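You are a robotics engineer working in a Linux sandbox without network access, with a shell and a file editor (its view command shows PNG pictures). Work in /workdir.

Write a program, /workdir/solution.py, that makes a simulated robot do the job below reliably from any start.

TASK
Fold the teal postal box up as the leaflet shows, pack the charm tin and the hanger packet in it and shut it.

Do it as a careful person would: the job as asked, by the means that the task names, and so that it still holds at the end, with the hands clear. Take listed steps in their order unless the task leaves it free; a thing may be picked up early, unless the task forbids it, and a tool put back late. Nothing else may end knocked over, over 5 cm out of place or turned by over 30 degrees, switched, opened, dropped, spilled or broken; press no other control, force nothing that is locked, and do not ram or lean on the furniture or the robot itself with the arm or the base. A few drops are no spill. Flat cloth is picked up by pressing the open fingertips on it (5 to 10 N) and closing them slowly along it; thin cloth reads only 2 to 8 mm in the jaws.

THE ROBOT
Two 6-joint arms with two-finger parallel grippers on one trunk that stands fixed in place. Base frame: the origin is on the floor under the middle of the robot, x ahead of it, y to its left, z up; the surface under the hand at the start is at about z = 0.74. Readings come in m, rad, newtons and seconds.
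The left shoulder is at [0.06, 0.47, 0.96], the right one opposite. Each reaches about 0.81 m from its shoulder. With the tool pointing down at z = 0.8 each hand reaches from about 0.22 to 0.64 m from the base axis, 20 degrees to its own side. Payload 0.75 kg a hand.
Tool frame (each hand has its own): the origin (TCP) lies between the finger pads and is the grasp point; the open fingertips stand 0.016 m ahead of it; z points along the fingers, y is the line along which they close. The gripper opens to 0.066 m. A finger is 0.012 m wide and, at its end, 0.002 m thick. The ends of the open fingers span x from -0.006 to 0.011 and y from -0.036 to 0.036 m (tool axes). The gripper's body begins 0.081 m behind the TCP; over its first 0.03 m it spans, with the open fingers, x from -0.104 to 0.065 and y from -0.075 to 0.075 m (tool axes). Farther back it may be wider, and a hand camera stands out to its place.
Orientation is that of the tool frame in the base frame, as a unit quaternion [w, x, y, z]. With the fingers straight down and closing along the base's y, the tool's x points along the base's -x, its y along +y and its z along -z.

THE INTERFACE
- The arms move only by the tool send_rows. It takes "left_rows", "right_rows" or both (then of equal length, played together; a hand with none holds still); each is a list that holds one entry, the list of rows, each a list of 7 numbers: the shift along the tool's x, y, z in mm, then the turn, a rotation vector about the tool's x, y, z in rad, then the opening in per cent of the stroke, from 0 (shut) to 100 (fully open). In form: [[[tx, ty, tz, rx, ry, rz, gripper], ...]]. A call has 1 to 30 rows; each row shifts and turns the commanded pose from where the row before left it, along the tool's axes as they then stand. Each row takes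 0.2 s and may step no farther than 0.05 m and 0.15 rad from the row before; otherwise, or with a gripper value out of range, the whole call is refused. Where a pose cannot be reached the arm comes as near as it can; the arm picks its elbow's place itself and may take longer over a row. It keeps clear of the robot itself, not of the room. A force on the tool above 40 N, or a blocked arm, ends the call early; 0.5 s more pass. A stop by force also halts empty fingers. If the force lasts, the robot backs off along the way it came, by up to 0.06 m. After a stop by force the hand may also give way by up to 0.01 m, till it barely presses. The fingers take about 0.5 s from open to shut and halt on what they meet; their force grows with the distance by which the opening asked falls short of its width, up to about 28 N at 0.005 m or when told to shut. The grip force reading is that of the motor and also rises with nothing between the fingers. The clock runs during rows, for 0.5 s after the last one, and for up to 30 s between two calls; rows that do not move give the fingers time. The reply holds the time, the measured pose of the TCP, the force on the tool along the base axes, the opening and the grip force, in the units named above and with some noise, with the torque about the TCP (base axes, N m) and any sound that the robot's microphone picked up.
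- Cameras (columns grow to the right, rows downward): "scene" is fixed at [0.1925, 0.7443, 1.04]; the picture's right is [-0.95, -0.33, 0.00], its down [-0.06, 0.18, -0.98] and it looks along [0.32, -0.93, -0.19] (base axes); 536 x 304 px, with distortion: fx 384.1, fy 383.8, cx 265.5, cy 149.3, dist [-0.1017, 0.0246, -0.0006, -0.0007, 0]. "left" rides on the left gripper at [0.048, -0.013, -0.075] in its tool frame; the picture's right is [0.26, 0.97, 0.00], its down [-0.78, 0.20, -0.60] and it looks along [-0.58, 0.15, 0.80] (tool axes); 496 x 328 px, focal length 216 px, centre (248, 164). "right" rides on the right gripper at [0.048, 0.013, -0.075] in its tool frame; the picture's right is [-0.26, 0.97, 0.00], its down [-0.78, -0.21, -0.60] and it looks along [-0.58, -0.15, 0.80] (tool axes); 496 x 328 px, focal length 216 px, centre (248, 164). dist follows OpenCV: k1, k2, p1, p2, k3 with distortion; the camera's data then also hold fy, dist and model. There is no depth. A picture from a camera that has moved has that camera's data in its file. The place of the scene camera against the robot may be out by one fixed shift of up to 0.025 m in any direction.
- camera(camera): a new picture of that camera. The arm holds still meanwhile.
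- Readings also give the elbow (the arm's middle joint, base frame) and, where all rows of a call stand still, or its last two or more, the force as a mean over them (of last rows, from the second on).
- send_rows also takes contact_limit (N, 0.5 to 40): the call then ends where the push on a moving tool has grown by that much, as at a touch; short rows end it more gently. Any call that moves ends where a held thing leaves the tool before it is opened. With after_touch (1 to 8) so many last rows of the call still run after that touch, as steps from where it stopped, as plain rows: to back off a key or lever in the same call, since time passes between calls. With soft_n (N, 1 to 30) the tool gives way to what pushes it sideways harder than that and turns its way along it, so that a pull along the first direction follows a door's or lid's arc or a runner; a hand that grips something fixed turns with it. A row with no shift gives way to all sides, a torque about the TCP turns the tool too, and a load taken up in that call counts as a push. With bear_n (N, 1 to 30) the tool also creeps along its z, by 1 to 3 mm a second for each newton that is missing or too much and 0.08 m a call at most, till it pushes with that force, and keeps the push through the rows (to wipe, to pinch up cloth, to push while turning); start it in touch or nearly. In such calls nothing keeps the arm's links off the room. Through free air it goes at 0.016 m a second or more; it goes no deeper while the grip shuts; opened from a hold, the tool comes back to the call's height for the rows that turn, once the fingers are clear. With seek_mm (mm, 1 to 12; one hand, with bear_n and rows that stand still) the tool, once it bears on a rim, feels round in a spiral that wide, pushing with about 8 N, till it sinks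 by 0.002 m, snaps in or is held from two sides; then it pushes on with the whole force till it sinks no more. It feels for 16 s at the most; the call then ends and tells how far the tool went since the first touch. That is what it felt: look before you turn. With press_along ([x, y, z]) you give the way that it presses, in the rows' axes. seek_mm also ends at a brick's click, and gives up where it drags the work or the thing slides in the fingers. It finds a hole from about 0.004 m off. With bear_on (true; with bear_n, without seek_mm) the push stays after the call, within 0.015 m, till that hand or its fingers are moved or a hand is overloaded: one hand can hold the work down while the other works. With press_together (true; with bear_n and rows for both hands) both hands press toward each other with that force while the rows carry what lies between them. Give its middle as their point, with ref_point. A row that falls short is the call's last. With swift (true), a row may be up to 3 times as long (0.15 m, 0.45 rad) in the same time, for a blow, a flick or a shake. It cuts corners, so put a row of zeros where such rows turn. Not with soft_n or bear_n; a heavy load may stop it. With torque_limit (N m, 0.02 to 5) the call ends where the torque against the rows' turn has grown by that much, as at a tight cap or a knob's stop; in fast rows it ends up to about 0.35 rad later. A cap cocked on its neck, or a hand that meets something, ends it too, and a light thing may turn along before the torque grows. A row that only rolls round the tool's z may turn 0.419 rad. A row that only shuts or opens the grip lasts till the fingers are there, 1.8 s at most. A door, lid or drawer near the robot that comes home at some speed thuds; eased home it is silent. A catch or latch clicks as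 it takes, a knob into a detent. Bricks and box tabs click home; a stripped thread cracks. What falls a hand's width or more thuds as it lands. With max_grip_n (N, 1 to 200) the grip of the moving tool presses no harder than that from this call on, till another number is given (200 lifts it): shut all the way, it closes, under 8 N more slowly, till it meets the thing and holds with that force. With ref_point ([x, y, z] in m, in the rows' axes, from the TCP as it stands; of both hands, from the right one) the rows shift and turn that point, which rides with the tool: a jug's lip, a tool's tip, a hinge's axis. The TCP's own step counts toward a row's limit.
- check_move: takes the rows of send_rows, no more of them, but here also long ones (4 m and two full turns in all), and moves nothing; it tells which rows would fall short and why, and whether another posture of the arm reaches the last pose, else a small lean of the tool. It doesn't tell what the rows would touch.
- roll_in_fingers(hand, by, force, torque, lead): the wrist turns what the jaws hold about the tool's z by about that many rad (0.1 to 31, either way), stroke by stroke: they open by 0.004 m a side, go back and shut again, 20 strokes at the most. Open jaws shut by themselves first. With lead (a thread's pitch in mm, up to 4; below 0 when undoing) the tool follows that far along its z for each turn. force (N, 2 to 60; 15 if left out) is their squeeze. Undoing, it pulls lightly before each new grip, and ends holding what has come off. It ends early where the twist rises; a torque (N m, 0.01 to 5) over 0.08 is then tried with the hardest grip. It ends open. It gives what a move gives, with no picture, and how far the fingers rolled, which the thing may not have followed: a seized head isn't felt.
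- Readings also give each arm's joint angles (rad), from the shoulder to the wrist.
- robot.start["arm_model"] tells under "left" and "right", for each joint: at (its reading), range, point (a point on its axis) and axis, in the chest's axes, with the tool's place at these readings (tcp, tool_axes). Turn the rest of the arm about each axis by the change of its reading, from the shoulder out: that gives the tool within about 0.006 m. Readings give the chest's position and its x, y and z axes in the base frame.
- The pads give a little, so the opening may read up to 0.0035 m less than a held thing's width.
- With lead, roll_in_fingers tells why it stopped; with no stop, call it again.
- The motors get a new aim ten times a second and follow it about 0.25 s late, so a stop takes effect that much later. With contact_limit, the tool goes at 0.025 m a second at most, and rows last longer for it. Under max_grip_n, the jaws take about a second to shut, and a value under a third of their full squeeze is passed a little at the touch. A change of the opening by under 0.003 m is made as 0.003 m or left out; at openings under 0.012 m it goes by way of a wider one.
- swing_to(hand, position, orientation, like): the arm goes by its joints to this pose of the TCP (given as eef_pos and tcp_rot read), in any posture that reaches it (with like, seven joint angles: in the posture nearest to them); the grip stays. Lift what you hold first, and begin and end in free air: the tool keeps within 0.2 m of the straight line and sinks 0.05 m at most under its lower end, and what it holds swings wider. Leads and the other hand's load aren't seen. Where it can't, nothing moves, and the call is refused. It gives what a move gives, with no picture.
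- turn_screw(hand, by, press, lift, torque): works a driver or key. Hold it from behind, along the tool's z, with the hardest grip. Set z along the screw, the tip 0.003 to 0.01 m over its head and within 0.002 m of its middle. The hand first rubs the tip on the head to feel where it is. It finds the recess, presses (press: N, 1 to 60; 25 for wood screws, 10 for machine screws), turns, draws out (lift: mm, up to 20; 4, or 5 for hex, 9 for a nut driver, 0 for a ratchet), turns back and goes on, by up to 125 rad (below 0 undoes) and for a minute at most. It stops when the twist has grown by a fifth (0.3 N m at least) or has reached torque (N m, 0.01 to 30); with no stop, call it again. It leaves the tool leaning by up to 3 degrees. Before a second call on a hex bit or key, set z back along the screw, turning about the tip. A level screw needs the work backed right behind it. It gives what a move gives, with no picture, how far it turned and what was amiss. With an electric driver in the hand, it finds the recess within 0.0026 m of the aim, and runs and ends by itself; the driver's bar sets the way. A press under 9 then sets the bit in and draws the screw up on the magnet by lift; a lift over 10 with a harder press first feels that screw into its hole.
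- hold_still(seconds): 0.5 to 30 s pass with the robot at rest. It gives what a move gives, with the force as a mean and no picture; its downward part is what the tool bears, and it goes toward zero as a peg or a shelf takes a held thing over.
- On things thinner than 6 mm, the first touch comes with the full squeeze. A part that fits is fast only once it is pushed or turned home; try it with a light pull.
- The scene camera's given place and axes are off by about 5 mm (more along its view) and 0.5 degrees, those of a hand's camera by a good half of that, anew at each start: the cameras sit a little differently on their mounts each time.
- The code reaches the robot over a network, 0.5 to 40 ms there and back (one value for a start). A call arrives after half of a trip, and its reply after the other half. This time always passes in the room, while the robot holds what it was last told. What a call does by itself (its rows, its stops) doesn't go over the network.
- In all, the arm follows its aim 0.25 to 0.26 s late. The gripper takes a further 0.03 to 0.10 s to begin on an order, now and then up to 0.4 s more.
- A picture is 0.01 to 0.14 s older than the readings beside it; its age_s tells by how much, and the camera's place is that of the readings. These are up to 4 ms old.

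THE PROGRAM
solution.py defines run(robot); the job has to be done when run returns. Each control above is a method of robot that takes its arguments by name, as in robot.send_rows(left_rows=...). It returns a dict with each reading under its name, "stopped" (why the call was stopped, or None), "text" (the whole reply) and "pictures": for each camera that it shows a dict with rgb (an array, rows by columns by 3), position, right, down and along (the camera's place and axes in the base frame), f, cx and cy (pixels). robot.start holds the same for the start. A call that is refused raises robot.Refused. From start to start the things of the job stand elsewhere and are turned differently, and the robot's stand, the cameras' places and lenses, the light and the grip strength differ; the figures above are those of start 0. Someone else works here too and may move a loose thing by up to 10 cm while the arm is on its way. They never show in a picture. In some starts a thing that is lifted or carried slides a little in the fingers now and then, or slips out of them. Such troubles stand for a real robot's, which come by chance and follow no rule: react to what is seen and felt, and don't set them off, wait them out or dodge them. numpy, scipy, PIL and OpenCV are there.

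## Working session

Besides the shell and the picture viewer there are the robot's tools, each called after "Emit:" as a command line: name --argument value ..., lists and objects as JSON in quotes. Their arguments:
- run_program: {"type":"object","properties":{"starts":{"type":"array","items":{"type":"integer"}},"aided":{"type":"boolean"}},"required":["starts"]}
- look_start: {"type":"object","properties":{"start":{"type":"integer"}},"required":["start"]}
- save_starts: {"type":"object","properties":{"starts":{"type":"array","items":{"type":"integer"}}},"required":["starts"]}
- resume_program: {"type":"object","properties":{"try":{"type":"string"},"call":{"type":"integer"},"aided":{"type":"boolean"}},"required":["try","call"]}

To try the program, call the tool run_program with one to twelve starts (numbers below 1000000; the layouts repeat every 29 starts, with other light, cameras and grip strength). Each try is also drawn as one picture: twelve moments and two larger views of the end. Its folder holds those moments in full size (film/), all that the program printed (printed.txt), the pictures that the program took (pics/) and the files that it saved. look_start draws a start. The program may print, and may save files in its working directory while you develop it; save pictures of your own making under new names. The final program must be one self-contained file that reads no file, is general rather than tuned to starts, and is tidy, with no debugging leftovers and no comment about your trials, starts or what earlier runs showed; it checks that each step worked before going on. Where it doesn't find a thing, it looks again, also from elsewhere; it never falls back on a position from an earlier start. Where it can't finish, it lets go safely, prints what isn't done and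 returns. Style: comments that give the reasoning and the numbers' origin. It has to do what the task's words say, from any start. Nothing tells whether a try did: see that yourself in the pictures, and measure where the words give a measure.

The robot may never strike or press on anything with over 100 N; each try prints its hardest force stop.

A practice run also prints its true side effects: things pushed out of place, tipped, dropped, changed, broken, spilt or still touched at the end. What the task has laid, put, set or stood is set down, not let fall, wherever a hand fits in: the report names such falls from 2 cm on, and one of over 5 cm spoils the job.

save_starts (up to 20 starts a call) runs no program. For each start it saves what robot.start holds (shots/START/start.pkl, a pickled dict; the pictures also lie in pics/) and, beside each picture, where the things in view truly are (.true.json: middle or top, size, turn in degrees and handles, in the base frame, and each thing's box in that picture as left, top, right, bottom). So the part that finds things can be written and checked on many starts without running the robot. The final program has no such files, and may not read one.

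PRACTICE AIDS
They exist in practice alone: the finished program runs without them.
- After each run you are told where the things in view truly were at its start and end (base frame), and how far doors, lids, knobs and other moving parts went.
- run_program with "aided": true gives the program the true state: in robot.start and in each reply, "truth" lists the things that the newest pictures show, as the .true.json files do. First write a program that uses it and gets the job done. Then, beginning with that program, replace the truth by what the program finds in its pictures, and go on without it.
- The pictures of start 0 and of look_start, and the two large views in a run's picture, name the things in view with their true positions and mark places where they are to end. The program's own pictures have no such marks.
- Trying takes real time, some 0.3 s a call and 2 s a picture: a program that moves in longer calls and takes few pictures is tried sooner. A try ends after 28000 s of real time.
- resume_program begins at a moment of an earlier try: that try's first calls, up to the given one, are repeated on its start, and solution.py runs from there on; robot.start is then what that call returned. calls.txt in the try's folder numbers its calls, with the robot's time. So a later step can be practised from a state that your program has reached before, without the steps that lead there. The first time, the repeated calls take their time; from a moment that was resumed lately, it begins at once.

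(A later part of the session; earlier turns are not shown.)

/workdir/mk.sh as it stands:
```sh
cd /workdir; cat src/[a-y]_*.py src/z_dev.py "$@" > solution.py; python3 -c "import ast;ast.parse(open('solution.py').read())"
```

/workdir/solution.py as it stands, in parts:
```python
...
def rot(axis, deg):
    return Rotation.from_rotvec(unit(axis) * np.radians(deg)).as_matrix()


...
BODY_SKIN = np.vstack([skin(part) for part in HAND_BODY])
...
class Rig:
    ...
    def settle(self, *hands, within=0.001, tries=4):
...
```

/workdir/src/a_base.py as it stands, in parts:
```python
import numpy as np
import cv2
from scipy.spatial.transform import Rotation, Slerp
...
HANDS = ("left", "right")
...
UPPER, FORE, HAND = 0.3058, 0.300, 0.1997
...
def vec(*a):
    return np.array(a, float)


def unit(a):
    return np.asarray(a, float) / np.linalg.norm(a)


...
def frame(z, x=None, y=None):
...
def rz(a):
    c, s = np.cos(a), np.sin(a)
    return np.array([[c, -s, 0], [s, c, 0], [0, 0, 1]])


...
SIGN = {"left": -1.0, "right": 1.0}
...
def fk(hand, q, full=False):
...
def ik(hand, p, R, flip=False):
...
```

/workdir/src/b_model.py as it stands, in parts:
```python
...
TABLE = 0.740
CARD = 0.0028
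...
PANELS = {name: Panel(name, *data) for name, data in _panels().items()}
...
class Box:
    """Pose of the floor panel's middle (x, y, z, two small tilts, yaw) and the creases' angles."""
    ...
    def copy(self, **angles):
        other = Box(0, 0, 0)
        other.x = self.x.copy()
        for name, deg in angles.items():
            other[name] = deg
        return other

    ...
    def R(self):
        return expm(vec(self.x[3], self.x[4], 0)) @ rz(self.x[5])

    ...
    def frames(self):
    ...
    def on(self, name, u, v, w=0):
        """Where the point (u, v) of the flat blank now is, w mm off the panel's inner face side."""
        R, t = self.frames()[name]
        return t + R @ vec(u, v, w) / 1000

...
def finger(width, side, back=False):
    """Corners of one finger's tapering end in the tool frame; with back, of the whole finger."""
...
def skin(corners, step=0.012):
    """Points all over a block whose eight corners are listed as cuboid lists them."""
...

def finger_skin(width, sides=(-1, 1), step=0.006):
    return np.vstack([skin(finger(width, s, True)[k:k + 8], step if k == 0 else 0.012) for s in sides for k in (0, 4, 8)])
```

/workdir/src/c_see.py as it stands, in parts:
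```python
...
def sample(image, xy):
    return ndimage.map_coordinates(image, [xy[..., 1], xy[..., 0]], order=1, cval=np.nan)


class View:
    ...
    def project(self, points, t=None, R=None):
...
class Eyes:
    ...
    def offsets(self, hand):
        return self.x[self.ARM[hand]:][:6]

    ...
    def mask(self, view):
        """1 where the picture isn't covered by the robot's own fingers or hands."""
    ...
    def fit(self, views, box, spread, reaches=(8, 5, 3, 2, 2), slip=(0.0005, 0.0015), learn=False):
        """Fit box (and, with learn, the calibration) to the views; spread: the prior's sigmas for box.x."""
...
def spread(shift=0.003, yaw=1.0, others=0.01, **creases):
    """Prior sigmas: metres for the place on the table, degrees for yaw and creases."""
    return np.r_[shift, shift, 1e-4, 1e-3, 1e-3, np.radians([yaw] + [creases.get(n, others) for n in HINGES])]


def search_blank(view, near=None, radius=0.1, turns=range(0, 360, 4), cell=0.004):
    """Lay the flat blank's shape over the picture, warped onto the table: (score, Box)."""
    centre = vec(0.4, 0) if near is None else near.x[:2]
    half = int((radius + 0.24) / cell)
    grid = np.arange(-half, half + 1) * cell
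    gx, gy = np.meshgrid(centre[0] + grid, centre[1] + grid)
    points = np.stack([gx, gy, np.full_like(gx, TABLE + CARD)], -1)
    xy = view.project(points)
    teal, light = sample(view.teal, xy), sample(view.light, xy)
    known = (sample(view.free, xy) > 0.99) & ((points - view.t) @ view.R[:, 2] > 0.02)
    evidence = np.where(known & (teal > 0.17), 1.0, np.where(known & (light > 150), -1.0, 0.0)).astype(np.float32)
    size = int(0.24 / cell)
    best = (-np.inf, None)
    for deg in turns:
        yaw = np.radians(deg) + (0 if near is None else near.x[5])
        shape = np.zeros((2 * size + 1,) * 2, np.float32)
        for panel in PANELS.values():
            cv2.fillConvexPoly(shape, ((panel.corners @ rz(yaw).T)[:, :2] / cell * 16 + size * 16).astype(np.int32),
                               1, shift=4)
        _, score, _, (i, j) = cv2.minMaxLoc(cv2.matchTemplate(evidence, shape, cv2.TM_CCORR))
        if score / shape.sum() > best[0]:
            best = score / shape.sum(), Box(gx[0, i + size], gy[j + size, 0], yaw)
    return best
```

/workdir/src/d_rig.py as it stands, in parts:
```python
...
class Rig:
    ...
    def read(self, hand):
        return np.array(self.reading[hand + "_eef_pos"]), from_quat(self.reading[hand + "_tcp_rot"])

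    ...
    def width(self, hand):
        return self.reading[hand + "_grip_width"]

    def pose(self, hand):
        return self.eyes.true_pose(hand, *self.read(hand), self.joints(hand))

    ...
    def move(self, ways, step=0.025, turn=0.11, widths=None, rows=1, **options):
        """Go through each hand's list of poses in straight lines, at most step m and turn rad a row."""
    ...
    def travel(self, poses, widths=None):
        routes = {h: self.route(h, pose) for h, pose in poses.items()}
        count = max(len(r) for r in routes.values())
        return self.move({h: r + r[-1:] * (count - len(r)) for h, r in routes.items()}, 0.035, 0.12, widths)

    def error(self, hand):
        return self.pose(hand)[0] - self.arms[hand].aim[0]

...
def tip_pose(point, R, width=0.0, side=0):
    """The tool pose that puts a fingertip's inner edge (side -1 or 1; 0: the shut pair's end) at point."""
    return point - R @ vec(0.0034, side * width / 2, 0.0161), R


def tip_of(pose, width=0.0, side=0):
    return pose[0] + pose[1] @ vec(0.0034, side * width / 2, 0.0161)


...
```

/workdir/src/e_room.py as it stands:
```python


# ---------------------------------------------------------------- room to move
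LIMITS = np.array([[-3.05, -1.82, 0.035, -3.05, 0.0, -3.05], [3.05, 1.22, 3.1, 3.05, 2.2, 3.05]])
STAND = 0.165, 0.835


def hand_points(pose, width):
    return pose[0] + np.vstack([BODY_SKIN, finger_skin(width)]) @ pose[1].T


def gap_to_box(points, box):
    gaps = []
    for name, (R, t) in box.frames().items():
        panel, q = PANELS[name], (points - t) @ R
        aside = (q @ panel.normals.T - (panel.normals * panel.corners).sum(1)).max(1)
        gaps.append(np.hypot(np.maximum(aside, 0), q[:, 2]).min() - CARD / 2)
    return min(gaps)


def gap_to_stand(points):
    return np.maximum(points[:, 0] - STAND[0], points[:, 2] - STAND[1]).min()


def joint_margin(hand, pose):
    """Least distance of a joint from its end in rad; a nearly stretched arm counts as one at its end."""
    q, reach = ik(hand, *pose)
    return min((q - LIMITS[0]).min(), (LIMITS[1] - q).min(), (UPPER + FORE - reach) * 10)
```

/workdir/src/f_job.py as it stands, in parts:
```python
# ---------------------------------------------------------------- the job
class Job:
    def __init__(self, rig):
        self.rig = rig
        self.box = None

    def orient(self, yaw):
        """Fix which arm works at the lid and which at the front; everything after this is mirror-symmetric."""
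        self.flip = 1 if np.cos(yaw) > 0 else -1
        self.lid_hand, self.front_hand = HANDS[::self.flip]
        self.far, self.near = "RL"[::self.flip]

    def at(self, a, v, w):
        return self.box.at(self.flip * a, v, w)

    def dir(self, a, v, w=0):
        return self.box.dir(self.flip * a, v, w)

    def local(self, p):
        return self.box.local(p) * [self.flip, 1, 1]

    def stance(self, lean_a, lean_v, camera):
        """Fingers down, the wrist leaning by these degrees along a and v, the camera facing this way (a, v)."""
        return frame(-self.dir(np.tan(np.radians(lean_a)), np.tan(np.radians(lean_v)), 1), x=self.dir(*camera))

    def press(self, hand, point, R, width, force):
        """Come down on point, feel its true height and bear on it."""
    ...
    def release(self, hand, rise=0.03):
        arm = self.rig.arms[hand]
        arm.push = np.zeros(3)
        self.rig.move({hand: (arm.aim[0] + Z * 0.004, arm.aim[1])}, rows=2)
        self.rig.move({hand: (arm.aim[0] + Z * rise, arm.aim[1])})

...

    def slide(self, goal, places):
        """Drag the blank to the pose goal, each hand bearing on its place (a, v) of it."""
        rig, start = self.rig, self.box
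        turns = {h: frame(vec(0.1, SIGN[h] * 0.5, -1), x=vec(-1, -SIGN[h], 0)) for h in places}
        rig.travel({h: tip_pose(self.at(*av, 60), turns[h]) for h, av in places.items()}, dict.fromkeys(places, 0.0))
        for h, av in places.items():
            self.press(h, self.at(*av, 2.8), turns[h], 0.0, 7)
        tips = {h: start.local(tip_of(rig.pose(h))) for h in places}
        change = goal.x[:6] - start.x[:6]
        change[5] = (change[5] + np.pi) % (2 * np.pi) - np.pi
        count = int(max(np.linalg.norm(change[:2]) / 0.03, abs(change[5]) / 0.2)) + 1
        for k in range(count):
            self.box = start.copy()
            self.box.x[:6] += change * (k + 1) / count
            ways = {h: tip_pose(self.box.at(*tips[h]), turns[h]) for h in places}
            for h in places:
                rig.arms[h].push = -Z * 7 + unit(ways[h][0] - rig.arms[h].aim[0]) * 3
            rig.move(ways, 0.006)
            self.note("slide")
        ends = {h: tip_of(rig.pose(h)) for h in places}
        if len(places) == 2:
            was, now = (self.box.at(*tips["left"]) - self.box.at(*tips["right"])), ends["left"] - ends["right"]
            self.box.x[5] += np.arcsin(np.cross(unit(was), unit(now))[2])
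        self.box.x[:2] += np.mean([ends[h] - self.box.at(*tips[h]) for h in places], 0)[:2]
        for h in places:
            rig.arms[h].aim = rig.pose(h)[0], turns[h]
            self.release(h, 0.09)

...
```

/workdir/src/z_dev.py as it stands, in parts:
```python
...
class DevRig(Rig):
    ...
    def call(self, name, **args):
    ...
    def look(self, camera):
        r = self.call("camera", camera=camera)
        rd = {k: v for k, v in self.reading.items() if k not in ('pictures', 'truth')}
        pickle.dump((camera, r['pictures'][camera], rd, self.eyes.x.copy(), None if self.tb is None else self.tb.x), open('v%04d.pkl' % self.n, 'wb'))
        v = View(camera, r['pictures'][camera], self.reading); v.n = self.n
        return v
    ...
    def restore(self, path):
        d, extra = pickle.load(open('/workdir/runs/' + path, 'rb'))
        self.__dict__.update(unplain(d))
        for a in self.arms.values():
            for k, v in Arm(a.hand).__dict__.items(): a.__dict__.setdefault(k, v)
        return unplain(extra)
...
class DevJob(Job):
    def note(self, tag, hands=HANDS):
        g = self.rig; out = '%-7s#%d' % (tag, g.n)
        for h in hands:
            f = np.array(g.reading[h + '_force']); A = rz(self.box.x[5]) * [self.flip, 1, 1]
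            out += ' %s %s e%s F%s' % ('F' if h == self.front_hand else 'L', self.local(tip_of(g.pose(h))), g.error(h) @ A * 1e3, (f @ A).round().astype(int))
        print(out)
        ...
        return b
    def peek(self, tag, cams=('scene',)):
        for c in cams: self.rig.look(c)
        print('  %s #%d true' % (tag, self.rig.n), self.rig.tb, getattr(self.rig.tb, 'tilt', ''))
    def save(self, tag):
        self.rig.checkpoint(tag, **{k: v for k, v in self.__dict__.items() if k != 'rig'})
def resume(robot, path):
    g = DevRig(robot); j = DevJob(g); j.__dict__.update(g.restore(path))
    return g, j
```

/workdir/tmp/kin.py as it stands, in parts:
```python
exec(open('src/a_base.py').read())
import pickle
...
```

```bash
cd /workdir
python3 - <<'E'
import re
s=open('src/c_see.py').read()
a=s.index('def search_blank')
s=s[:a]+'''def search_blank(views, near=None, radius=0.1, turns=range(0, 360, 4), cell=0.004):
    """Lay the flat blank's shape over the pictures, warped onto the table: (score, Box)."""
    centre = vec(0.4, 0) if near is None else near.x[:2]
    half = int((radius + 0.24) / cell)
    grid = np.arange(-half, half + 1) * cell
    gx, gy = np.meshgrid(centre[0] + grid, centre[1] + grid)
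    points = np.stack([gx, gy, np.full_like(gx, TABLE + CARD)], -1)
    votes, voters = np.zeros(gx.shape, np.float32), np.zeros(gx.shape, np.float32)
    for view in views:
        xy = view.project(points)
        teal, light = sample(view.teal, xy), sample(view.light, xy)
        known = (sample(view.free, xy) > 0.99) & ((points - view.t) @ view.R[:, 2] > 0.02)
        vote = np.where(known & (teal > 0.17), 1.0, np.where(known & (light > 150), -1.0, 0.0))
        votes += vote
        voters += np.abs(vote)
    evidence = votes / np.maximum(voters, 1)
'''+s[s.index('    size = int(0.24 / cell)'):]
open('src/c_see.py','w').write(s)

s=open('src/e_room.py').read()
a=s.index('def joint_margin')
s=s[:a]+'''def joint_margin(hand, pose):
    """Least distance of a joint from its end in rad; a nearly stretched arm counts as one at its end."""
    q, reach = ik(hand, *pose)
    return min((q - LIMITS[0]).min(), (LIMITS[1] - q).min(), (UPPER + FORE - reach) * 10)


def gap_between(points, others):
    return cKDTree(others).query(points)[0].min()


def touching(box, name, point, R, width, sides):
    """The tool pose in which these fingers touch the panel's outer face, their tip over point (u, v)."""
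    panel, (A, t) = PANELS[name], box.frames()[name]
    p = tip_pose(box.on(name, *point), R, width, sides[0] if len(sides) == 1 else 0)[0]
    q = (p + finger_skin(width, sides, 0.0015) @ R.T - t) @ A
    over = (q @ panel.normals.T <= (panel.normals * panel.corners).sum(1)).all(1)
    return p - A[:, 2] * (q[over, 2].max() + CARD / 2), R
'''
s=s.replace('0.0, -3.05], [3.05','0.2, -3.05], [3.05')
open('src/e_room.py','w').write(s)

s=open('src/b_model.py').read()
s=s.replace('''def finger_skin(width, sides=(-1, 1), step=0.006):
    return np.vstack([skin(finger(width, s, True)[k:k + 8], step if k == 0 else 0.012) for s in sides for k in (0, 4, 8)])''',
'''@lru_cache(maxsize=None)
def _shut_finger_skin(side, step):
    return np.vstack([skin(finger(0, side, True)[k:k + 8], step if k == 0 else 0.008) for k in (0, 4, 8)])


def finger_skin(width, sides=(-1, 1), step=0.006):
    return np.vstack([_shut_finger_skin(s, step) + Y * s * width / 2 for s in sides])''')
open('src/b_model.py','w').write(s)
s=open('src/a_base.py').read()
s=s.replace('import numpy as np\n','from functools import lru_cache\nfrom itertools import permutations, product\n\nimport numpy as np\n',1)
open('src/a_base.py','w').write(s)

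s=open('src/f_job.py').read()
a=s.index('    def slide(');b=s.index('    def note(')
s=s[:a]+'''    def room(self, hand, pose, width=0.0):
        """How much room the arm has in this pose, in m; a joint's margin of 0.1 rad counts as 0.01 m."""
        q = ik(hand, *pose)[0] - self.rig.eyes.offsets(hand)
        asked = fk(hand, q)
        return min(joint_margin(hand, asked) / 10, gap_to_stand(hand_points(asked, width)) - 0.017,
                   gap_to_stand(hand_points(pose, width)))

    def find_flat(self, radius=0.05, turn=30):
        views = [self.rig.look(c) for c in HANDS + ("scene",)]
        for view in views:
            self.rig.eyes.mask(view)
        self.box = search_blank(views, self.box, radius, range(-turn, turn + 1, 3))[1]
        self.box = self.rig.eyes.fit(views, self.box, spread(0.01, 3), reaches=(16, 10, 6, 4, 2, 2))

    def plan_slide(self, goal):
        """The two places to bear on that take the blank farthest toward goal, and the poses on the way."""
        change = goal.x - self.box.x
        change[2:5], change[6:] = 0, 0
        change[5] = (change[5] + np.pi) % (2 * np.pi) - np.pi
        count = int(max(np.linalg.norm(change[:2]) / 0.03, abs(change[5]) / 0.17)) + 1
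        stages = [self.box.copy() for _ in range(count + 1)]
        for k, stage in enumerate(stages):
            stage.x += change * k / count
        reach = {}
        for h, place in product(HANDS, PLACES):
            points = [stage.at(*place, 2.8) for stage in stages]
            good = [p[0] > 0.28 and self.room(h, tip_pose(p, DRAG[h])) > 0.005 for p in points]
            reach[h, place] = (good + [False]).index(False)
        best = None
        for pair in permutations(PLACES, 2):
            apart = np.array([stage.at(*pair[0], 0) - stage.at(*pair[1], 0) for stage in stages])
            n = min(reach["left", pair[0]], reach["right", pair[1]], (list(apart[:, 1] > 0.07) + [False]).index(False))
            length = np.linalg.norm(apart[0])
            if n > 1 and length > 0.17 and (best is None or n + length > best[0]):
                best = n + length, dict(zip(HANDS, pair)), stages[:n]
        return best[1:]

    def slide(self, goal):
        """Drag the blank toward the pose goal with a finger of each hand bearing on it."""
        rig = self.rig
        places, stages = self.plan_slide(goal)
        rig.travel({h: tip_pose(self.box.at(*places[h], 60), DRAG[h]) for h in HANDS}, dict.fromkeys(HANDS, 0.0))
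        for h in HANDS:
            self.press(h, self.box.at(*places[h], 2.8), DRAG[h], 0.0, 9)
        tips = {h: self.box.local(tip_of(rig.pose(h))) for h in HANDS}
        for self.box in stages[1:]:
            ways = {h: tip_pose(self.box.at(*tips[h]), DRAG[h]) for h in HANDS}
            for h in HANDS:
                rig.arms[h].push = -Z * 9 + unit(ways[h][0] - rig.arms[h].aim[0]) * 5
            rig.move(ways, 0.006)
            self.note("slide")
        for h in HANDS:
            rig.arms[h].aim = rig.pose(h)[0], DRAG[h]
            self.release(h, 0.09)
        self.find_flat()

'''+s[b:]
s=s.replace('class Job:','''PLACES = [(s * u, v) for s in (-1, 1) for u, v in ((96, -72), (96, 72), (87, 150), (50, -118), (40, 206))]
DRAG = {h: frame(vec(0.1, SIGN[h] * 0.5, -1), x=vec(-1, -SIGN[h], 0)) for h in HANDS}


class Job:''')
open('src/f_job.py','w').write(s)
s=open('src/z_dev.py').read()
s=s.replace('''    def peek(''','''    def find_flat(self, *a, **k):
        Job.find_flat(self, *a, **k)
        print('  found #%d' % self.rig.n, self.box, 'm%.2f' % self.box.match, '| true', self.rig.tb)
    def peek(''')
open('src/z_dev.py','w').write(s)
E
cat > tmp/e.py <<'E'
def run(robot):
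    g,j=resume(robot,'008_start10/ck_cal.pkl')
    j.box=j.b;j.orient(np.pi)
    goal=Box(0.385,0.04,np.pi)
    for k in range(4):
        p,s=j.plan_slide(goal);print(p,len(s),s[-1])
        j.slide(goal)
        d=goal.x-j.box.x
        if np.linalg.norm(d[:2])<0.012 and abs((d[5]+np.pi)%(2*np.pi)-np.pi)<0.06: break
    j.save('slid')
E
sh mk.sh tmp/cal.py tmp/e.py
```

```text
(no output)
```

Emit:
resume_program --try "008_start10" --call 36 --aided true

```text
start 10: the program ran to its end; ended at 101 s after 41 calls; force stops 0; side effects: none; picture: runs/021_start10/film.png
truly, at the start (base frame, m): teal postal box middle [0.332, -0.012, 0.741], turned -106.0 degrees; charm tin middle [0.35, 0.272, 0.748], turned -37.0 degrees; teal postal box inside top [0.333, -0.012, 0.743], turned -106.0 degrees; hanger packet middle [0.331, -0.245, 0.748], turned -1.0 degrees; teal postal box left side middle [0.358, 0.081, 0.741], turned to 0.0 degrees (shut 90.0, open 0.0); teal postal box left front ear middle [0.285, 0.101, 0.741], turned to -0.0 degrees (shut 90.0, open 0.0); teal postal box right back ear middle [0.376, -0.124, 0.741], turned to 0.0 degrees (shut 90.0, open 0.0); teal postal box left back ear middle [0.428, 0.061, 0.741], turned to 0.0 degrees (shut 90.0, open 0.0); teal postal box right lid wing middle [0.448, -0.133, 0.741], turned to 0.0 degrees (shut 90.0, open 0.0); teal postal box front wall middle [0.261, 0.008, 0.741], turned to -0.0 degrees (shut 90.0, open 0.0); teal postal box right side middle [0.306, -0.104, 0.741], turned to 0.0 degrees (shut 90.0, open 0.0); teal postal box wall top middle [0.239, 0.014, 0.741], turned to -0.0 degrees (shut 90.0, open 0.0); teal postal box inner wall middle [0.217, 0.02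, 0.741], turned to 0.0 degrees (shut 90.0, open 0.0); teal postal box back wall middle [0.403, -0.032, 0.741], turned to -0.0 degrees (shut 90.0, open 0.0); teal postal box lid middle [0.469, -0.05, 0.741], turned to -0.0 degrees (shut 90.0, open 0.0); teal postal box left lid wing middle [0.494, 0.032, 0.741], turned to 0.0 degrees (shut 90.0, open 0.0)
truly, at the end (base frame, m): teal postal box middle [0.382, 0.042, 0.742], turned -180.0 degrees; charm tin middle [0.35, 0.272, 0.748], turned -37.0 degrees; teal postal box inside top [0.382, 0.041, 0.743], turned -180.0 degrees; hanger packet middle [0.331, -0.245, 0.748], turned -1.0 degrees; teal postal box lid flap middle [0.382, -0.164, 0.741], turned to -0.0 degrees (shut 90.0, open 0.0); teal postal box inner wall middle [0.382, 0.162, 0.741], turned to 0.0 degrees (shut 90.0, open 0.0); teal postal box left front ear middle [0.478, 0.117, 0.742], turned to 0.0 degrees (shut 90.0, open 0.0); teal postal box wall top middle [0.382, 0.139, 0.742], turned to -0.0 degrees (shut 90.0, open 0.0); teal postal box front wall middle [0.382, 0.116, 0.742], turned to -0.0 degrees (shut 90.0, open 0.0); teal postal box right lid wing middle [0.296, -0.102, 0.742], turned to 0.0 degrees (shut 90.0, open 0.0); teal postal box lid middle [0.382, -0.1, 0.742], turned to 0.0 degrees (shut 90.0, open 0.0); teal postal box left side middle [0.478, 0.042, 0.742], turned to 0.0 degrees (shut 90.0, open 0.0); teal postal box back wall middle [0.382, -0.031, 0.742], turned to -0.0 degrees (shut 90.0, open 0.0); teal postal box left lid wing middle [0.468, -0.102, 0.742], turned to 0.0 degrees (shut 90.0, open 0.0); teal postal box right back ear middle [0.286, -0.031, 0.742], turned to 0.0 degrees (shut 90.0, open 0.0); teal postal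 box right front ear middle [0.286, 0.117, 0.742], turned to 0.0 degrees (shut 90.0, open 0.0)
truly, parts that move: teal postal box left side turns from 90 (shut) to 0 (open) degrees: 0 at the start, 0 to 0 on the way, 0 at the end; teal postal box left front ear turns from 90 (shut) to 0 (open) degrees: -0 at the start, -0 to -0 on the way, 0 at the end; teal postal box right back ear turns from 90 (shut) to 0 (open) degrees: 0 at the start, 0 to 0 on the way, 0 at the end; teal postal box left back ear turns from 90 (shut) to 0 (open) degrees: 0 at the start, 0 to 0 on the way, 0 at the end; teal postal box right lid wing turns from 90 (shut) to 0 (open) degrees: 0 at the start, 0 to 0 on the way, 0 at the end; teal postal box front wall turns from 90 (shut) to 0 (open) degrees: -0 at the start, -0 to -0 on the way, -0 at the end; teal postal box right side turns from 90 (shut) to 0 (open) degrees: 0 at the start, 0 to 0 on the way, 0 at the end; teal postal box wall top turns from 90 (shut) to 0 (open) degrees: -0 at the start, -0 to -0 on the way, -0 at the end
{'left': (-96, 72), 'right': (40, 206)} 9 (0.3850 0.0400 -180.0) 
slide  #46 F [92.9 73.2  7.1] e[-1.9  0.9 -0.1] F[  4 -15  10] L [-42.1 207.1   5.8] e[-2.4  0.7  0.3] F[15  8  6]
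slide  #47 F [93.6 72.8  7.3] e[-1.2  0.6  0.2] F[  2 -16  12] L [-41.8 207.3   5.7] e[-2.1  1.   0.1] F[15  7  4]
slide  #48 F [94.6 73.1  7. ] e[-0.3  0.9 -0.1] F[ -1 -16  11] L [-42.  207.6   5.4] e[-2.3  1.2 -0.1] F[15  4  3]
slide  #49 F [95.5 74.6  7.4] e[0.8 2.4 0.2] F[ -2 -18  12] L [-42.4 208.8   5.8] e[-2.8  2.4  0.3] F[14  3  2]
slide  #50 F [96.9 73.2  7.3] e[2.1 1.  0.1] F[ -5 -18  13] L [-41.9 208.4   5.7] e[-2.3  2.2  0.1] F[14  3  3]
slide  #51 F [98.8 72.6  7.4] e[3.9 0.3 0.2] F[ -6 -18  12] L [-41.2 208.2   5.4] e[-1.6  1.9 -0.2] F[12  0  2]
slide  #52 F [100.   70.7   7.3] e[ 5.2 -1.6  0.1] F[ -8 -17  12] L [-41.5 206.9   5.9] e[-2.   0.7  0.3] F[11 -1  1]
slide  #53 F [100.8  69.4   7. ] e[ 6.  -3.  -0.2] F[-10 -16  12] L [-42.6 206.2   5.6] e[-3.  -0.1 -0. ] F[ 8 -3  0]
  found #60 (0.3713 0.0310 -171.6)  m0.98 | true (0.3690 0.0330 -171.0) 
{'left': (-50, -118), 'right': (40, 206)} 2 (0.3850 0.0400 -180.0) 
slide  #70 F [  52.2 -117.9    7. ] e[ 1.6  0.2 -0.2] F[-12  -5  13] L [-44.5 205.1   5.9] e[-3.1 -0.9  0.5] F[ 8 -3 -1]
  found #77 (0.3838 0.0406 -180.1)  m0.97 | true (0.3820 0.0420 -180.0) 
CHECKPOINT slid call 77
```

```bash
cd /workdir
python3 - <<'E'
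s=open('src/e_room.py').read()
s=s.replace('''def gap_to_box(points, box):
    gaps = []
    for name, (R, t) in box.frames().items():
''','''def gap_to_box(points, box, skip=()):
    gaps = []
    for name, (R, t) in box.frames().items():
        if name in skip:
            continue
''')
open('src/e_room.py','w').write(s)
s=open('src/f_job.py').read()
b=s.index('    def note(')
s=s[:b]+'''    def other(self, hand):
        return HANDS[hand == "left"]

    def clearance(self, hand, stages, width=0.0, touches=(), others=None):
        """The least room over the stages (pose, box): to joint ends, stand, table, box and the other hand's points."""
        least = np.inf
        for pose, box in stages:
            body, fingers = (pose[0] + part @ pose[1].T for part in (BODY_SKIN, finger_skin(width)))
            least = min(least, self.room(hand, pose, width), body[:, 2].min() - TABLE - 0.005)
            if least > -0.01:
                least = min(least, gap_to_box(body, box) - 0.005, gap_to_box(fingers, box, touches) + 0.002)
            if least > -0.01 and others is not None:
                least = min(least, others.query(np.vstack([body, fingers]))[0].min() - 0.015)
        return least

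    def choose(self, options, judge, enough=0.01):
        """The first option that leaves enough room, else the one that leaves most."""
        best = -np.inf, None
        for option in options:
            score = judge(option)
            if score > best[0]:
                best = score, option
            if score >= enough:
                break
        self.chosen(*best)
        return best[1]

    def chosen(self, score, option):
        pass

    def swept(self, stages, width=0.0):
        return cKDTree(np.vstack([hand_points(pose, width) for pose, _ in stages]))

    def withdraw(self, *hands):
        """Straight up out of the box, then toward the arm's own side."""
        rig, ways = self.rig, {}
        for h in hands:
            rig.arms[h].push = np.zeros(3)
            p, R = rig.arms[h].aim
            up = p + Z * max(0, TABLE + 0.08 - p[2])
            ways[h] = [(p + (up - p) * 0.1, R), (up, R), (self.aside(h, up), R)]
        rig.move(ways)

    def aside(self, hand, p):
        return vec(np.clip(p[0], 0.33, 0.42), -SIGN[hand] * max(0.16, -SIGN[hand] * p[1]), max(p[2], TABLE + 0.12))

    def approach(self, poses, widths):
        """From the arm's own side to just over these poses."""
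        rig = self.rig
        rig.travel({h: (self.aside(h, p), R) for h, (p, R) in poses.items()}, widths)
        rig.move({h: (vec(p[0], p[1], max(p[2] + 0.02, TABLE + 0.08)), R) for h, (p, R) in poses.items()})

    def plan_hold(self, hand, name, places, boxes, others):
        """Where and how this hand bears on a flat panel, clear of the box in all its states and of the other hand."""
        own = 1 if hand == self.lid_hand else -1

        def pose_of(option):
            place, lean_v, lean_a, camera = option
            R = self.stance(lean_a, own * lean_v, (np.sin(np.radians(camera)), own * np.cos(np.radians(camera))))
            return tip_pose(self.at(*place, 2.8), R)

        def judge(option):
            return self.clearance(hand, [(pose_of(option), box) for box in boxes], 0.0, self.flat_panels(), others)

        return pose_of(self.choose(product(places, (35, 25, 45, 15), (0, 15, -15), (-90, 90, 0, -45, 45, 180)), judge))

    def flat_panels(self):
        frames = self.box.frames()
        return [n for n, (R, t) in frames.items() if (t + PANELS[n].corners @ R.T)[:, 2].max() < TABLE + 0.008]

    def crease(self, name, along=0.0):
        R, t = self.box.frames()[PANELS[name].parent]
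        panel = PANELS[name]
        return t + R @ (panel.hinge + panel.axis * along), R @ panel.outward, R @ panel.axis

    def touch_table(self, hand, pose):
        """Lower the fingers till they rest; how much higher than expected that was."""
        rig = self.rig
        p, R = pose
        rig.move({hand: (p + Z * 0.006, R)}, 0.012)
        rig.settle(hand, tries=2)
        last = rig.pose(hand)[0][2]
        for z in np.arange(0.0045, -0.009, -0.0015):
            rig.move({hand: (p + Z * z, R)})
            now = rig.pose(hand)[0][2]
            if last - now < 0.0004 and now - p[2] - z > 0.001:
                break
            last = now
        return now - p[2]

'''+s[b:]
open('src/f_job.py','w').write(s)
s=open('src/z_dev.py').read()
s=s.replace('''    def peek(''','''    def chosen(self, score, option):
        print('  chose', option, '%.3f' % score)
    def peek(''')
open('src/z_dev.py','w').write(s)
E
cat > tmp/p.py <<'E'
def facing(o, k, lean_out, lean_along, cam):
    return rot(np.cross(Z,o),lean_out)@rot(np.cross(Z,k),lean_along)@frame(-Z,x=k*cam)
def lead_pose(point,R,o,width=0.0):
    """leading lowest tip corner at point (height), leading edge at point (along o)"""
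    c=np.vstack([finger(width,s)[:4] for s in (-1,1)])@R.T
    if width>0: c=c[np.argsort(c@o)[4:]]
    mid=c.mean(0)
    off=mid+o*((c@o).min()-mid@o)+Z*(c[:,2].min()-mid[2])
    return point-off,R
E
cat > tmp/off.py <<'E'
import sys;sys.path.insert(0,'/workdir')
from solution import *
class Fake: pass
def offline(path):
    g=object.__new__(DevRig);j=DevJob(g);j.__dict__.update(g.restore(path));return g,j
E
sh mk.sh tmp/cal.py tmp/p.py tmp/e.py; cat > tmp/t.py <<'E'
from off import *
g,j=offline('021_start10/ck_slid.pkl')
print({h:np.degrees(g.eyes.offsets(h)) for h in HANDS})
for tag in (j.near,j.far):
  name='side'+tag
  for h in HANDS:
    own=j.dir(0,1 if h==j.lid_hand else -1)
    c,o,k=j.crease(name)
    for lo in (-20,15):
      out=[]
      for la,cam in product((15,25,35,45),(1,-1)):
        R=facing(o,own,lo,la,cam)
        st=[]
        for th in ((0,30) if lo<0 else (0,45,90,135)):
            b=j.box.copy(**{name:th});a=np.radians(th)
            st.append((lead_pose(c+(o*np.cos(a)+Z*np.sin(a))*(0.047 if th==0 else 0.036),R,o),b))
        out.append('%d/%d:%.0f'%(la,cam,1e3*j.clearance(h,st,0,j.flat_panels())))
      print(tag==j.near and 'near' or 'far',h,lo,*out)
E
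cd tmp && python3 t.py
```

```text
{'left': array([-1.2, -0.7,  0.6,  3.8, -0.9, -0.8]), 'right': array([-2.5, -0.7,  0.8,  4.8,  0.8, -3. ])}Traceback (most recent call last):
  File "/workdir/tmp/t.py", line 17, in <module>
    out.append('%d/%d:%.0f'%(la,cam,1e3*j.clearance(h,st,0,j.flat_panels())))
                                        ~~~~~~~~~~~^^^^^^^^^^^^^^^^^^^^^^^^
  File "/workdir/solution.py", line 922, in clearance
    least = min(least, gap_to_box(body, box) - 0.005, gap_to_box(fingers, box, touches) + 0.002)
                                                      ~~~~~~~~~~^^^^^^^^^^^^^^^^^^^^^^^
  File "/workdir/solution.py", line 779, in gap_to_box
    return min(gaps)
ValueError: min() iterable argument is empty
```

```bash
cd /workdir && sed -i 's/^    gaps = \[\]$/    gaps = [1.0]/' src/e_room.py && sh mk.sh tmp/cal.py tmp/p.py tmp/e.py && cd tmp && python3 t.py
```

```text
{'left': array([-1.2, -0.7,  0.6,  3.8, -0.9, -0.8]), 'right': array([-2.5, -0.7,  0.8,  4.8,  0.8, -3. ])}
near left -20 15/1:28 15/-1:27 25/1:23 25/-1:22 35/1:17 35/-1:16 45/1:4 45/-1:-4
near left 15 15/1:-29 15/-1:-30 25/1:-31 25/-1:-30 35/1:-32 35/-1:-33 45/1:-34 45/-1:-34
near right -20 15/1:19 15/-1:19 25/1:15 25/-1:15 35/1:10 35/-1:9 45/1:3 45/-1:-6
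near right 15 15/1:-37 15/-1:-37 25/1:-39 25/-1:-39 35/1:-39 35/-1:-41 45/1:-43 45/-1:-42
far left -20 15/1:28 15/-1:29 25/1:23 25/-1:22 35/1:16 35/-1:16 45/1:4 45/-1:-4
far left 15 15/1:-18 15/-1:-19 25/1:-20 25/-1:-13 35/1:1 35/-1:2 45/1:6 45/-1:-1
far right -20 15/1:-1 15/-1:2 25/1:12 25/-1:13 35/1:16 35/-1:17 45/1:5 45/-1:-6
far right 15 15/1:-18 15/-1:-18 25/1:-19 25/-1:-20 35/1:-22 35/-1:-23 45/1:-26 45/-1:-27
```

```bash
cd /workdir && cat >> tmp/p.py <<'E'
def say(j,tag,name,h):
    g=j.rig;g.look(h);A=rz(j.box.x[5])*[j.flip,1,1]
    print('%-6s#%d'%(tag,g.n),j.local(tip_of(g.pose(h))),'e',g.error(h)@A*1e3,(np.array(g.reading[h+'_force'])@A).round().astype(int),' '.join('%s=%.1f'%(n,g.tb[n]) for n in name.split()),j.local(g.tb.x[:3])[:2],g.tb.tilt)
def hold(j,h,pose,force):
    j.press(h,tip_of(pose),pose[1],0.0,force)
E
cat > tmp/e.py <<'E'
def run(robot):
    g,j=resume(robot,'021_start10/ck_slid.pkl')
    for tag,h,sa in ((j.near,'left',-1),(j.far,'right',1)):
        name='side'+tag;H=j.other(h);arm=g.arms[h];harm=g.arms[H]
        sv=1 if h==j.lid_hand else -1
        own=j.dir(0,sv)
        c,o,k=j.crease(name);c=c+own*0.015
        def P(th,r,lo,dz=0):
            a=np.radians(th);return lead_pose(c+(o*np.cos(a)+Z*np.sin(a))*r+Z*(dz-CARD/2),facing(o,own,lo,30,-1),o)
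        st=[(P(th,r,lo),j.box.copy(**{name:th})) for th,r,lo in ((0,.047,-20),(0,.047,0),(45,.036,5),(90,.032,10),(135,.032,10))]
        print([round(1e3*j.clearance(h,[s],0,j.flat_panels())) for s in st])
        hp=j.plan_hold(H,'base',[(sa*25,-sv*30),(sa*10,-sv*35),(0,-sv*42)],[s[1] for s in st],j.swept(st))
        j.withdraw(*HANDS)
        j.approach({h:P(0,.047,-20),H:hp},{h:0,H:0})
        hold(j,H,hp,20)
        dz=j.touch_table(h,P(0,.046,-20));print('dz %.1f'%(dz*1e3));say(j,'touch',name,h)
        harm.push=-Z*20+o*6
        g.move({h:P(0,.037,-20,dz-0.0005)},0.003);say(j,'in',name,h)
        arm.push=-o*10
        g.move({h:P(0,.036,-20,dz-0.0005),H:harm.aim},rows=2);say(j,'load',name,h)
        for th in (7,14,21,28,35):
            a=np.radians(th)
            arm.push=-(o*np.cos(a)+Z*np.sin(a))*10+(Z*np.cos(a)-o*np.sin(a))*3
            g.move({h:P(th,.036,-20+0.4*th,dz)},0.004);say(j,'up%d'%th,name,h)
        arm.push=0*Z;harm.push=-Z*15+o*2
        g.move({h:P(25,.055,-5,dz),H:harm.aim},0.008);say(j,'free',name,h)
        if g.tb[name]>3:
            g.move({h:P(2,.046,0,dz)},0.008);g.move({h:P(2,.034,0,dz)},0.004);say(j,'in',name,h)
            for th in (15,30,45,60,80,100,120,135):
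                a=np.radians(th);arm.push=(Z*np.cos(a)-o*np.sin(a))*4
                g.move({h:P(th,.033,min(th/5,10),dz)},0.006);say(j,'up%d'%th,name,h)
            g.call('hold_still',seconds=8);arm.push=0*Z
            g.move({h:[P(120,.045,10,dz),P(95,.055,10,dz)]},0.008);say(j,'free',name,h)
    j.withdraw(*HANDS)
    j.peek('end');j.save('sides')
E
sh mk.sh tmp/cal.py tmp/p.py tmp/e.py
```

```text
(no output)
```

Emit:
resume_program --try "021_start10" --call 77 --aided true

```text
start 10: the program ran to its end; ended at 158 s after 64 calls; force stops 0; side effects: none; picture: runs/022_start10/film.png
truly, at the start (base frame, m): teal postal box middle [0.332, -0.012, 0.741], turned -106.0 degrees; charm tin middle [0.35, 0.272, 0.748], turned -37.0 degrees; teal postal box inside top [0.333, -0.012, 0.743], turned -106.0 degrees; hanger packet middle [0.331, -0.245, 0.748], turned -1.0 degrees; teal postal box left side middle [0.358, 0.081, 0.741], turned to 0.0 degrees (shut 90.0, open 0.0); teal postal box left front ear middle [0.285, 0.101, 0.741], turned to -0.0 degrees (shut 90.0, open 0.0); teal postal box right back ear middle [0.376, -0.124, 0.741], turned to 0.0 degrees (shut 90.0, open 0.0); teal postal box left back ear middle [0.428, 0.061, 0.741], turned to 0.0 degrees (shut 90.0, open 0.0); teal postal box right lid wing middle [0.448, -0.133, 0.741], turned to 0.0 degrees (shut 90.0, open 0.0); teal postal box front wall middle [0.261, 0.008, 0.741], turned to -0.0 degrees (shut 90.0, open 0.0); teal postal box right side middle [0.306, -0.104, 0.741], turned to 0.0 degrees (shut 90.0, open 0.0); teal postal box wall top middle [0.239, 0.014, 0.741], turned to -0.0 degrees (shut 90.0, open 0.0); teal postal box inner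 wall middle [0.217, 0.02, 0.741], turned to 0.0 degrees (shut 90.0, open 0.0); teal postal box back wall middle [0.403, -0.032, 0.741], turned to -0.0 degrees (shut 90.0, open 0.0); teal postal box lid middle [0.469, -0.05, 0.741], turned to -0.0 degrees (shut 90.0, open 0.0); teal postal box left lid wing middle [0.494, 0.032, 0.741], turned to 0.0 degrees (shut 90.0, open 0.0)
truly, at the end (base frame, m): teal postal box middle [0.382, 0.042, 0.742], turned 180.0 degrees; charm tin middle [0.35, 0.272, 0.748], turned -37.0 degrees; teal postal box inside top [0.382, 0.04, 0.743], turned 180.0 degrees; hanger packet middle [0.331, -0.245, 0.748], turned -1.0 degrees; teal postal box inner wall middle [0.383, 0.161, 0.742], turned to 0.0 degrees (shut 90.0, open 0.0); teal postal box wall top middle [0.383, 0.138, 0.742], turned to -0.0 degrees (shut 90.0, open 0.0); teal postal box lid flap middle [0.382, -0.165, 0.741], turned to 0.0 degrees (shut 90.0, open 0.0); teal postal box front wall middle [0.383, 0.116, 0.742], turned to 0.0 degrees (shut 90.0, open 0.0); teal postal box lid middle [0.382, -0.1, 0.741], turned to 0.0 degrees (shut 90.0, open 0.0); teal postal box left lid wing middle [0.468, -0.103, 0.742], turned to 0.0 degrees (shut 90.0, open 0.0); teal postal box left front ear middle [0.479, 0.116, 0.742], turned to 0.1 degrees (shut 90.0, open 0.0); teal postal box back wall middle [0.382, -0.032, 0.742], turned to -0.0 degrees (shut 90.0, open 0.0); teal postal box right front ear middle [0.287, 0.117, 0.742], turned to 0.0 degrees (shut 90.0, open 0.0); teal postal box left side middle [0.479, 0.041, 0.742], turned to 0.0 degrees (shut 90.0, open 0.0); teal postal box right lid wing middle [0.296, -0.103, 0.742], turned to 0.0 degrees (shut 90.0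, open 0.0); teal postal box left back ear middle [0.478, -0.032, 0.742], turned to 0.1 degrees (shut 90.0, open 0.0)
truly, parts that move: teal postal box left side turns from 90 (shut) to 0 (open) degrees: 0 at the start, 0 to 4.2 on the way, 0 at the end; teal postal box left front ear turns from 90 (shut) to 0 (open) degrees: -0 at the start, -0 to 0.1 on the way, 0.1 at the end; teal postal box right back ear turns from 90 (shut) to 0 (open) degrees: 0 at the start, 0 to 0 on the way, 0 at the end; teal postal box left back ear turns from 90 (shut) to 0 (open) degrees: 0 at the start, 0 to 0.1 on the way, 0.1 at the end; teal postal box right lid wing turns from 90 (shut) to 0 (open) degrees: 0 at the start, 0 to 0 on the way, 0 at the end; teal postal box front wall turns from 90 (shut) to 0 (open) degrees: -0 at the start, -0 to -0 on the way, 0 at the end; teal postal box right side turns from 90 (shut) to 0 (open) degrees: 0 at the start, 0 to 0.4 on the way, 0.4 at the end; teal postal box wall top turns from 90 (shut) to 0 (open) degrees: -0 at the start, -0 to -0 on the way, -0 at the end
[19, -10, 4, 1, 4]
  chose ((-25, 30), 35, 0, -90) 0.012
dz 1.2
touch #93 [-125.8  -14.8    4.4] e [0.2 0.2 2.7] [ -8 -11  12] sideR=0.0 [-1.8 -2.4] 0
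in    #95 [-115.7  -13.8    5.2] e [1.2 1.1 1.3] [-8 -8  6] sideR=-0.0 [-1.8 -2.4] 0
load  #97 [-115.7  -13.6    5.1] e [0.3 1.4 1.2] [-18 -14   9] sideR=-0.0 [-1.8 -2.4] 0
up7   #99 [-90.3 -20.5  13.8] e [24.6 -5.9  5.1] [ 3  3 -7] sideR=0.4 [-0.8 -1.4] 0
up14  #101 [-88.3 -18.6  18.5] e [25.5 -3.9  5.5] [ 9  8 -8] sideR=0.4 [-0.8 -1.4] 0
up21  #103 [-86.5 -19.3  22.1] e [26.1 -4.6  5. ] [ 8  8 -9] sideR=0.4 [-1.8 -1.4] 0
up28  #105 [-86.1 -20.3  25. ] e [24.5 -5.5  4.1] [ 7  8 -8] sideR=0.4 [-1.8 -1.4] 0
up35  #107 [-85.2 -21.2  26.8] e [23.1 -6.4  2.2] [ 7  9 -8] sideR=0.4 [-1.8 -1.4] 0
free  #109 [-126.5  -13.7   29. ] e [2.8 1.3 1.9] [ 6  8 -6] sideR=0.4 [-1.8 -1.4] 0
[19, -2, 6, 11, 18]
  chose ((25, -30), 35, 0, -90) 0.012
dz 1.4
touch #123 [126.   14.3   4.5] e [ 0.1 -0.7  1.4] [-14  15   8] sideL=0.0 [-1.8 -1.4] 0
in    #125 [121.4  16.3   4.4] e [4.4 1.4 0.3] [ 16 -15  -7] sideL=0.0 [-1.8 -1.4] 0
load  #127 [118.3  16.1   4.7] e [2.3 1.2 0.5] [16 -8 -7] sideL=-0.0 [-1.8 -1.4] 0
up7   #129 [117.   15.7   9. ] e [1.3 0.9 0. ] [-5 13  4] sideL=4.2 [-1.8 -1.4] 0
up14  #131 [86.4 -4.3  7.5] e [-27.5 -19.1  -5.5] [-11  13   5] sideL=-0.0 [-1.8 -1.4] 0
up21  #133 [78.8 -6.6  8.6] e [-33.6 -21.5  -8.5] [-13  14   6] sideL=-0.0 [-1.8 -1.4] 0
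up28  #135 [76.7 -5.6 10.4] e [-33.7 -20.5 -10.5] [-13  14   4] sideL=-0.0 [-1.8 -1.4] 0
up35  #137 [74.8 -3.9 12.8] e [-33.2 -19.  -11.8] [-14  16   4] sideL=0.0 [-1.8 -1.4] 0
free  #139 [129.   14.7  26.4] e [-0.3 -0.2 -0.9] [-18  16   4] sideL=0.0 [-1.8 -1.4] 0
  end #141 true (0.3820 0.0420 180.0)  0
CHECKPOINT sides call 141
```

```bash
cd /workdir && cat > tmp/e.py <<'E'
def run(robot):
    g,j=resume(robot,'021_start10/ck_slid.pkl')
    W=0.05
    for tag,h,sa in ((j.near,'left',-1),(j.far,'right',1)):
        name='side'+tag;H=j.other(h);arm=g.arms[h];harm=g.arms[H]
        sv=1 if h==j.lid_hand else -1
        own=j.dir(0,sv)
        c,o,k=j.crease(name)
        def P(th,r,lo,dz=0,al=0.0):
            a=np.radians(th);return lead_pose(c+own*al+(o*np.cos(a)+Z*np.sin(a))*r+Z*(dz-CARD/2),facing(o,own,lo,30,-1),o,W)
        st=[(P(th,r,lo,0,al),j.box.copy(**{name:th})) for th,r,lo,al in ((0,.047,7,0),(0,.047,15,.015),(45,.036,20,.015),(90,.032,20,.015),(135,.032,20,.015))]
        print([round(1e3*j.clearance(h,[s],W,j.flat_panels())) for s in st])
        hp=j.plan_hold(H,'base',[(sa*25,-sv*30),(sa*10,-sv*35),(0,-sv*42)],[s[1] for s in st],j.swept(st,W))
        j.withdraw(*HANDS)
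        j.approach({h:P(0,.047,7),H:hp},{h:W,H:0})
        print(g.width(h))
        hold(j,H,hp,22)
        dz=j.touch_table(h,P(0,.046,7));print('dz %.1f'%(dz*1e3));say(j,'touch',name,h)
        harm.push=-Z*22+o*7
        arm.push=-Z*3-o*5
        g.move({h:P(0,.038,7,dz)},0.003);say(j,'in',name,h)
        arm.push=-o*14-Z*3
        g.move({h:P(0,.038,7,dz),H:harm.aim},rows=2);say(j,'load',name,h)
        for th in (0,7,14,21,28,35):
            a=np.radians(th)
            arm.push=-(o*np.cos(a)+Z*np.sin(a))*14+(Z*np.cos(a)-o*np.sin(a))*2
            g.move({h:P(th,.038,7+0.3*th,dz)},0.003);say(j,'up%d'%th,name,h)
        arm.push=0*Z;harm.push=-Z*15+o*2
        g.move({h:P(25,.055,15,dz),H:harm.aim},0.008);say(j,'free',name,h)
        if g.tb[name]>3:
            g.move({h:P(2,.046,15,dz,.015)},0.008);arm.push=-o*4;g.move({h:P(2,.033,15,dz,.015)},0.004);say(j,'in',name,h)
            for th in (15,30,45,60,80,100,120,135):
                a=np.radians(th);arm.push=(Z*np.cos(a)-o*np.sin(a))*4-(o*np.cos(a)+Z*np.sin(a))*4*(th<50)
                g.move({h:P(th,.032,min(15+th/5,20),dz,.015)},0.006);say(j,'up%d'%th,name,h)
            g.call('hold_still',seconds=8);arm.push=0*Z
            g.move({h:[P(120,.045,20,dz,.015),P(95,.055,20,dz,.015)]},0.008);say(j,'free',name,h)
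    j.withdraw(*HANDS)
    j.peek('end');j.save('sides')
E
sh mk.sh tmp/cal.py tmp/p.py tmp/e.py
```

```text
(no output)
```

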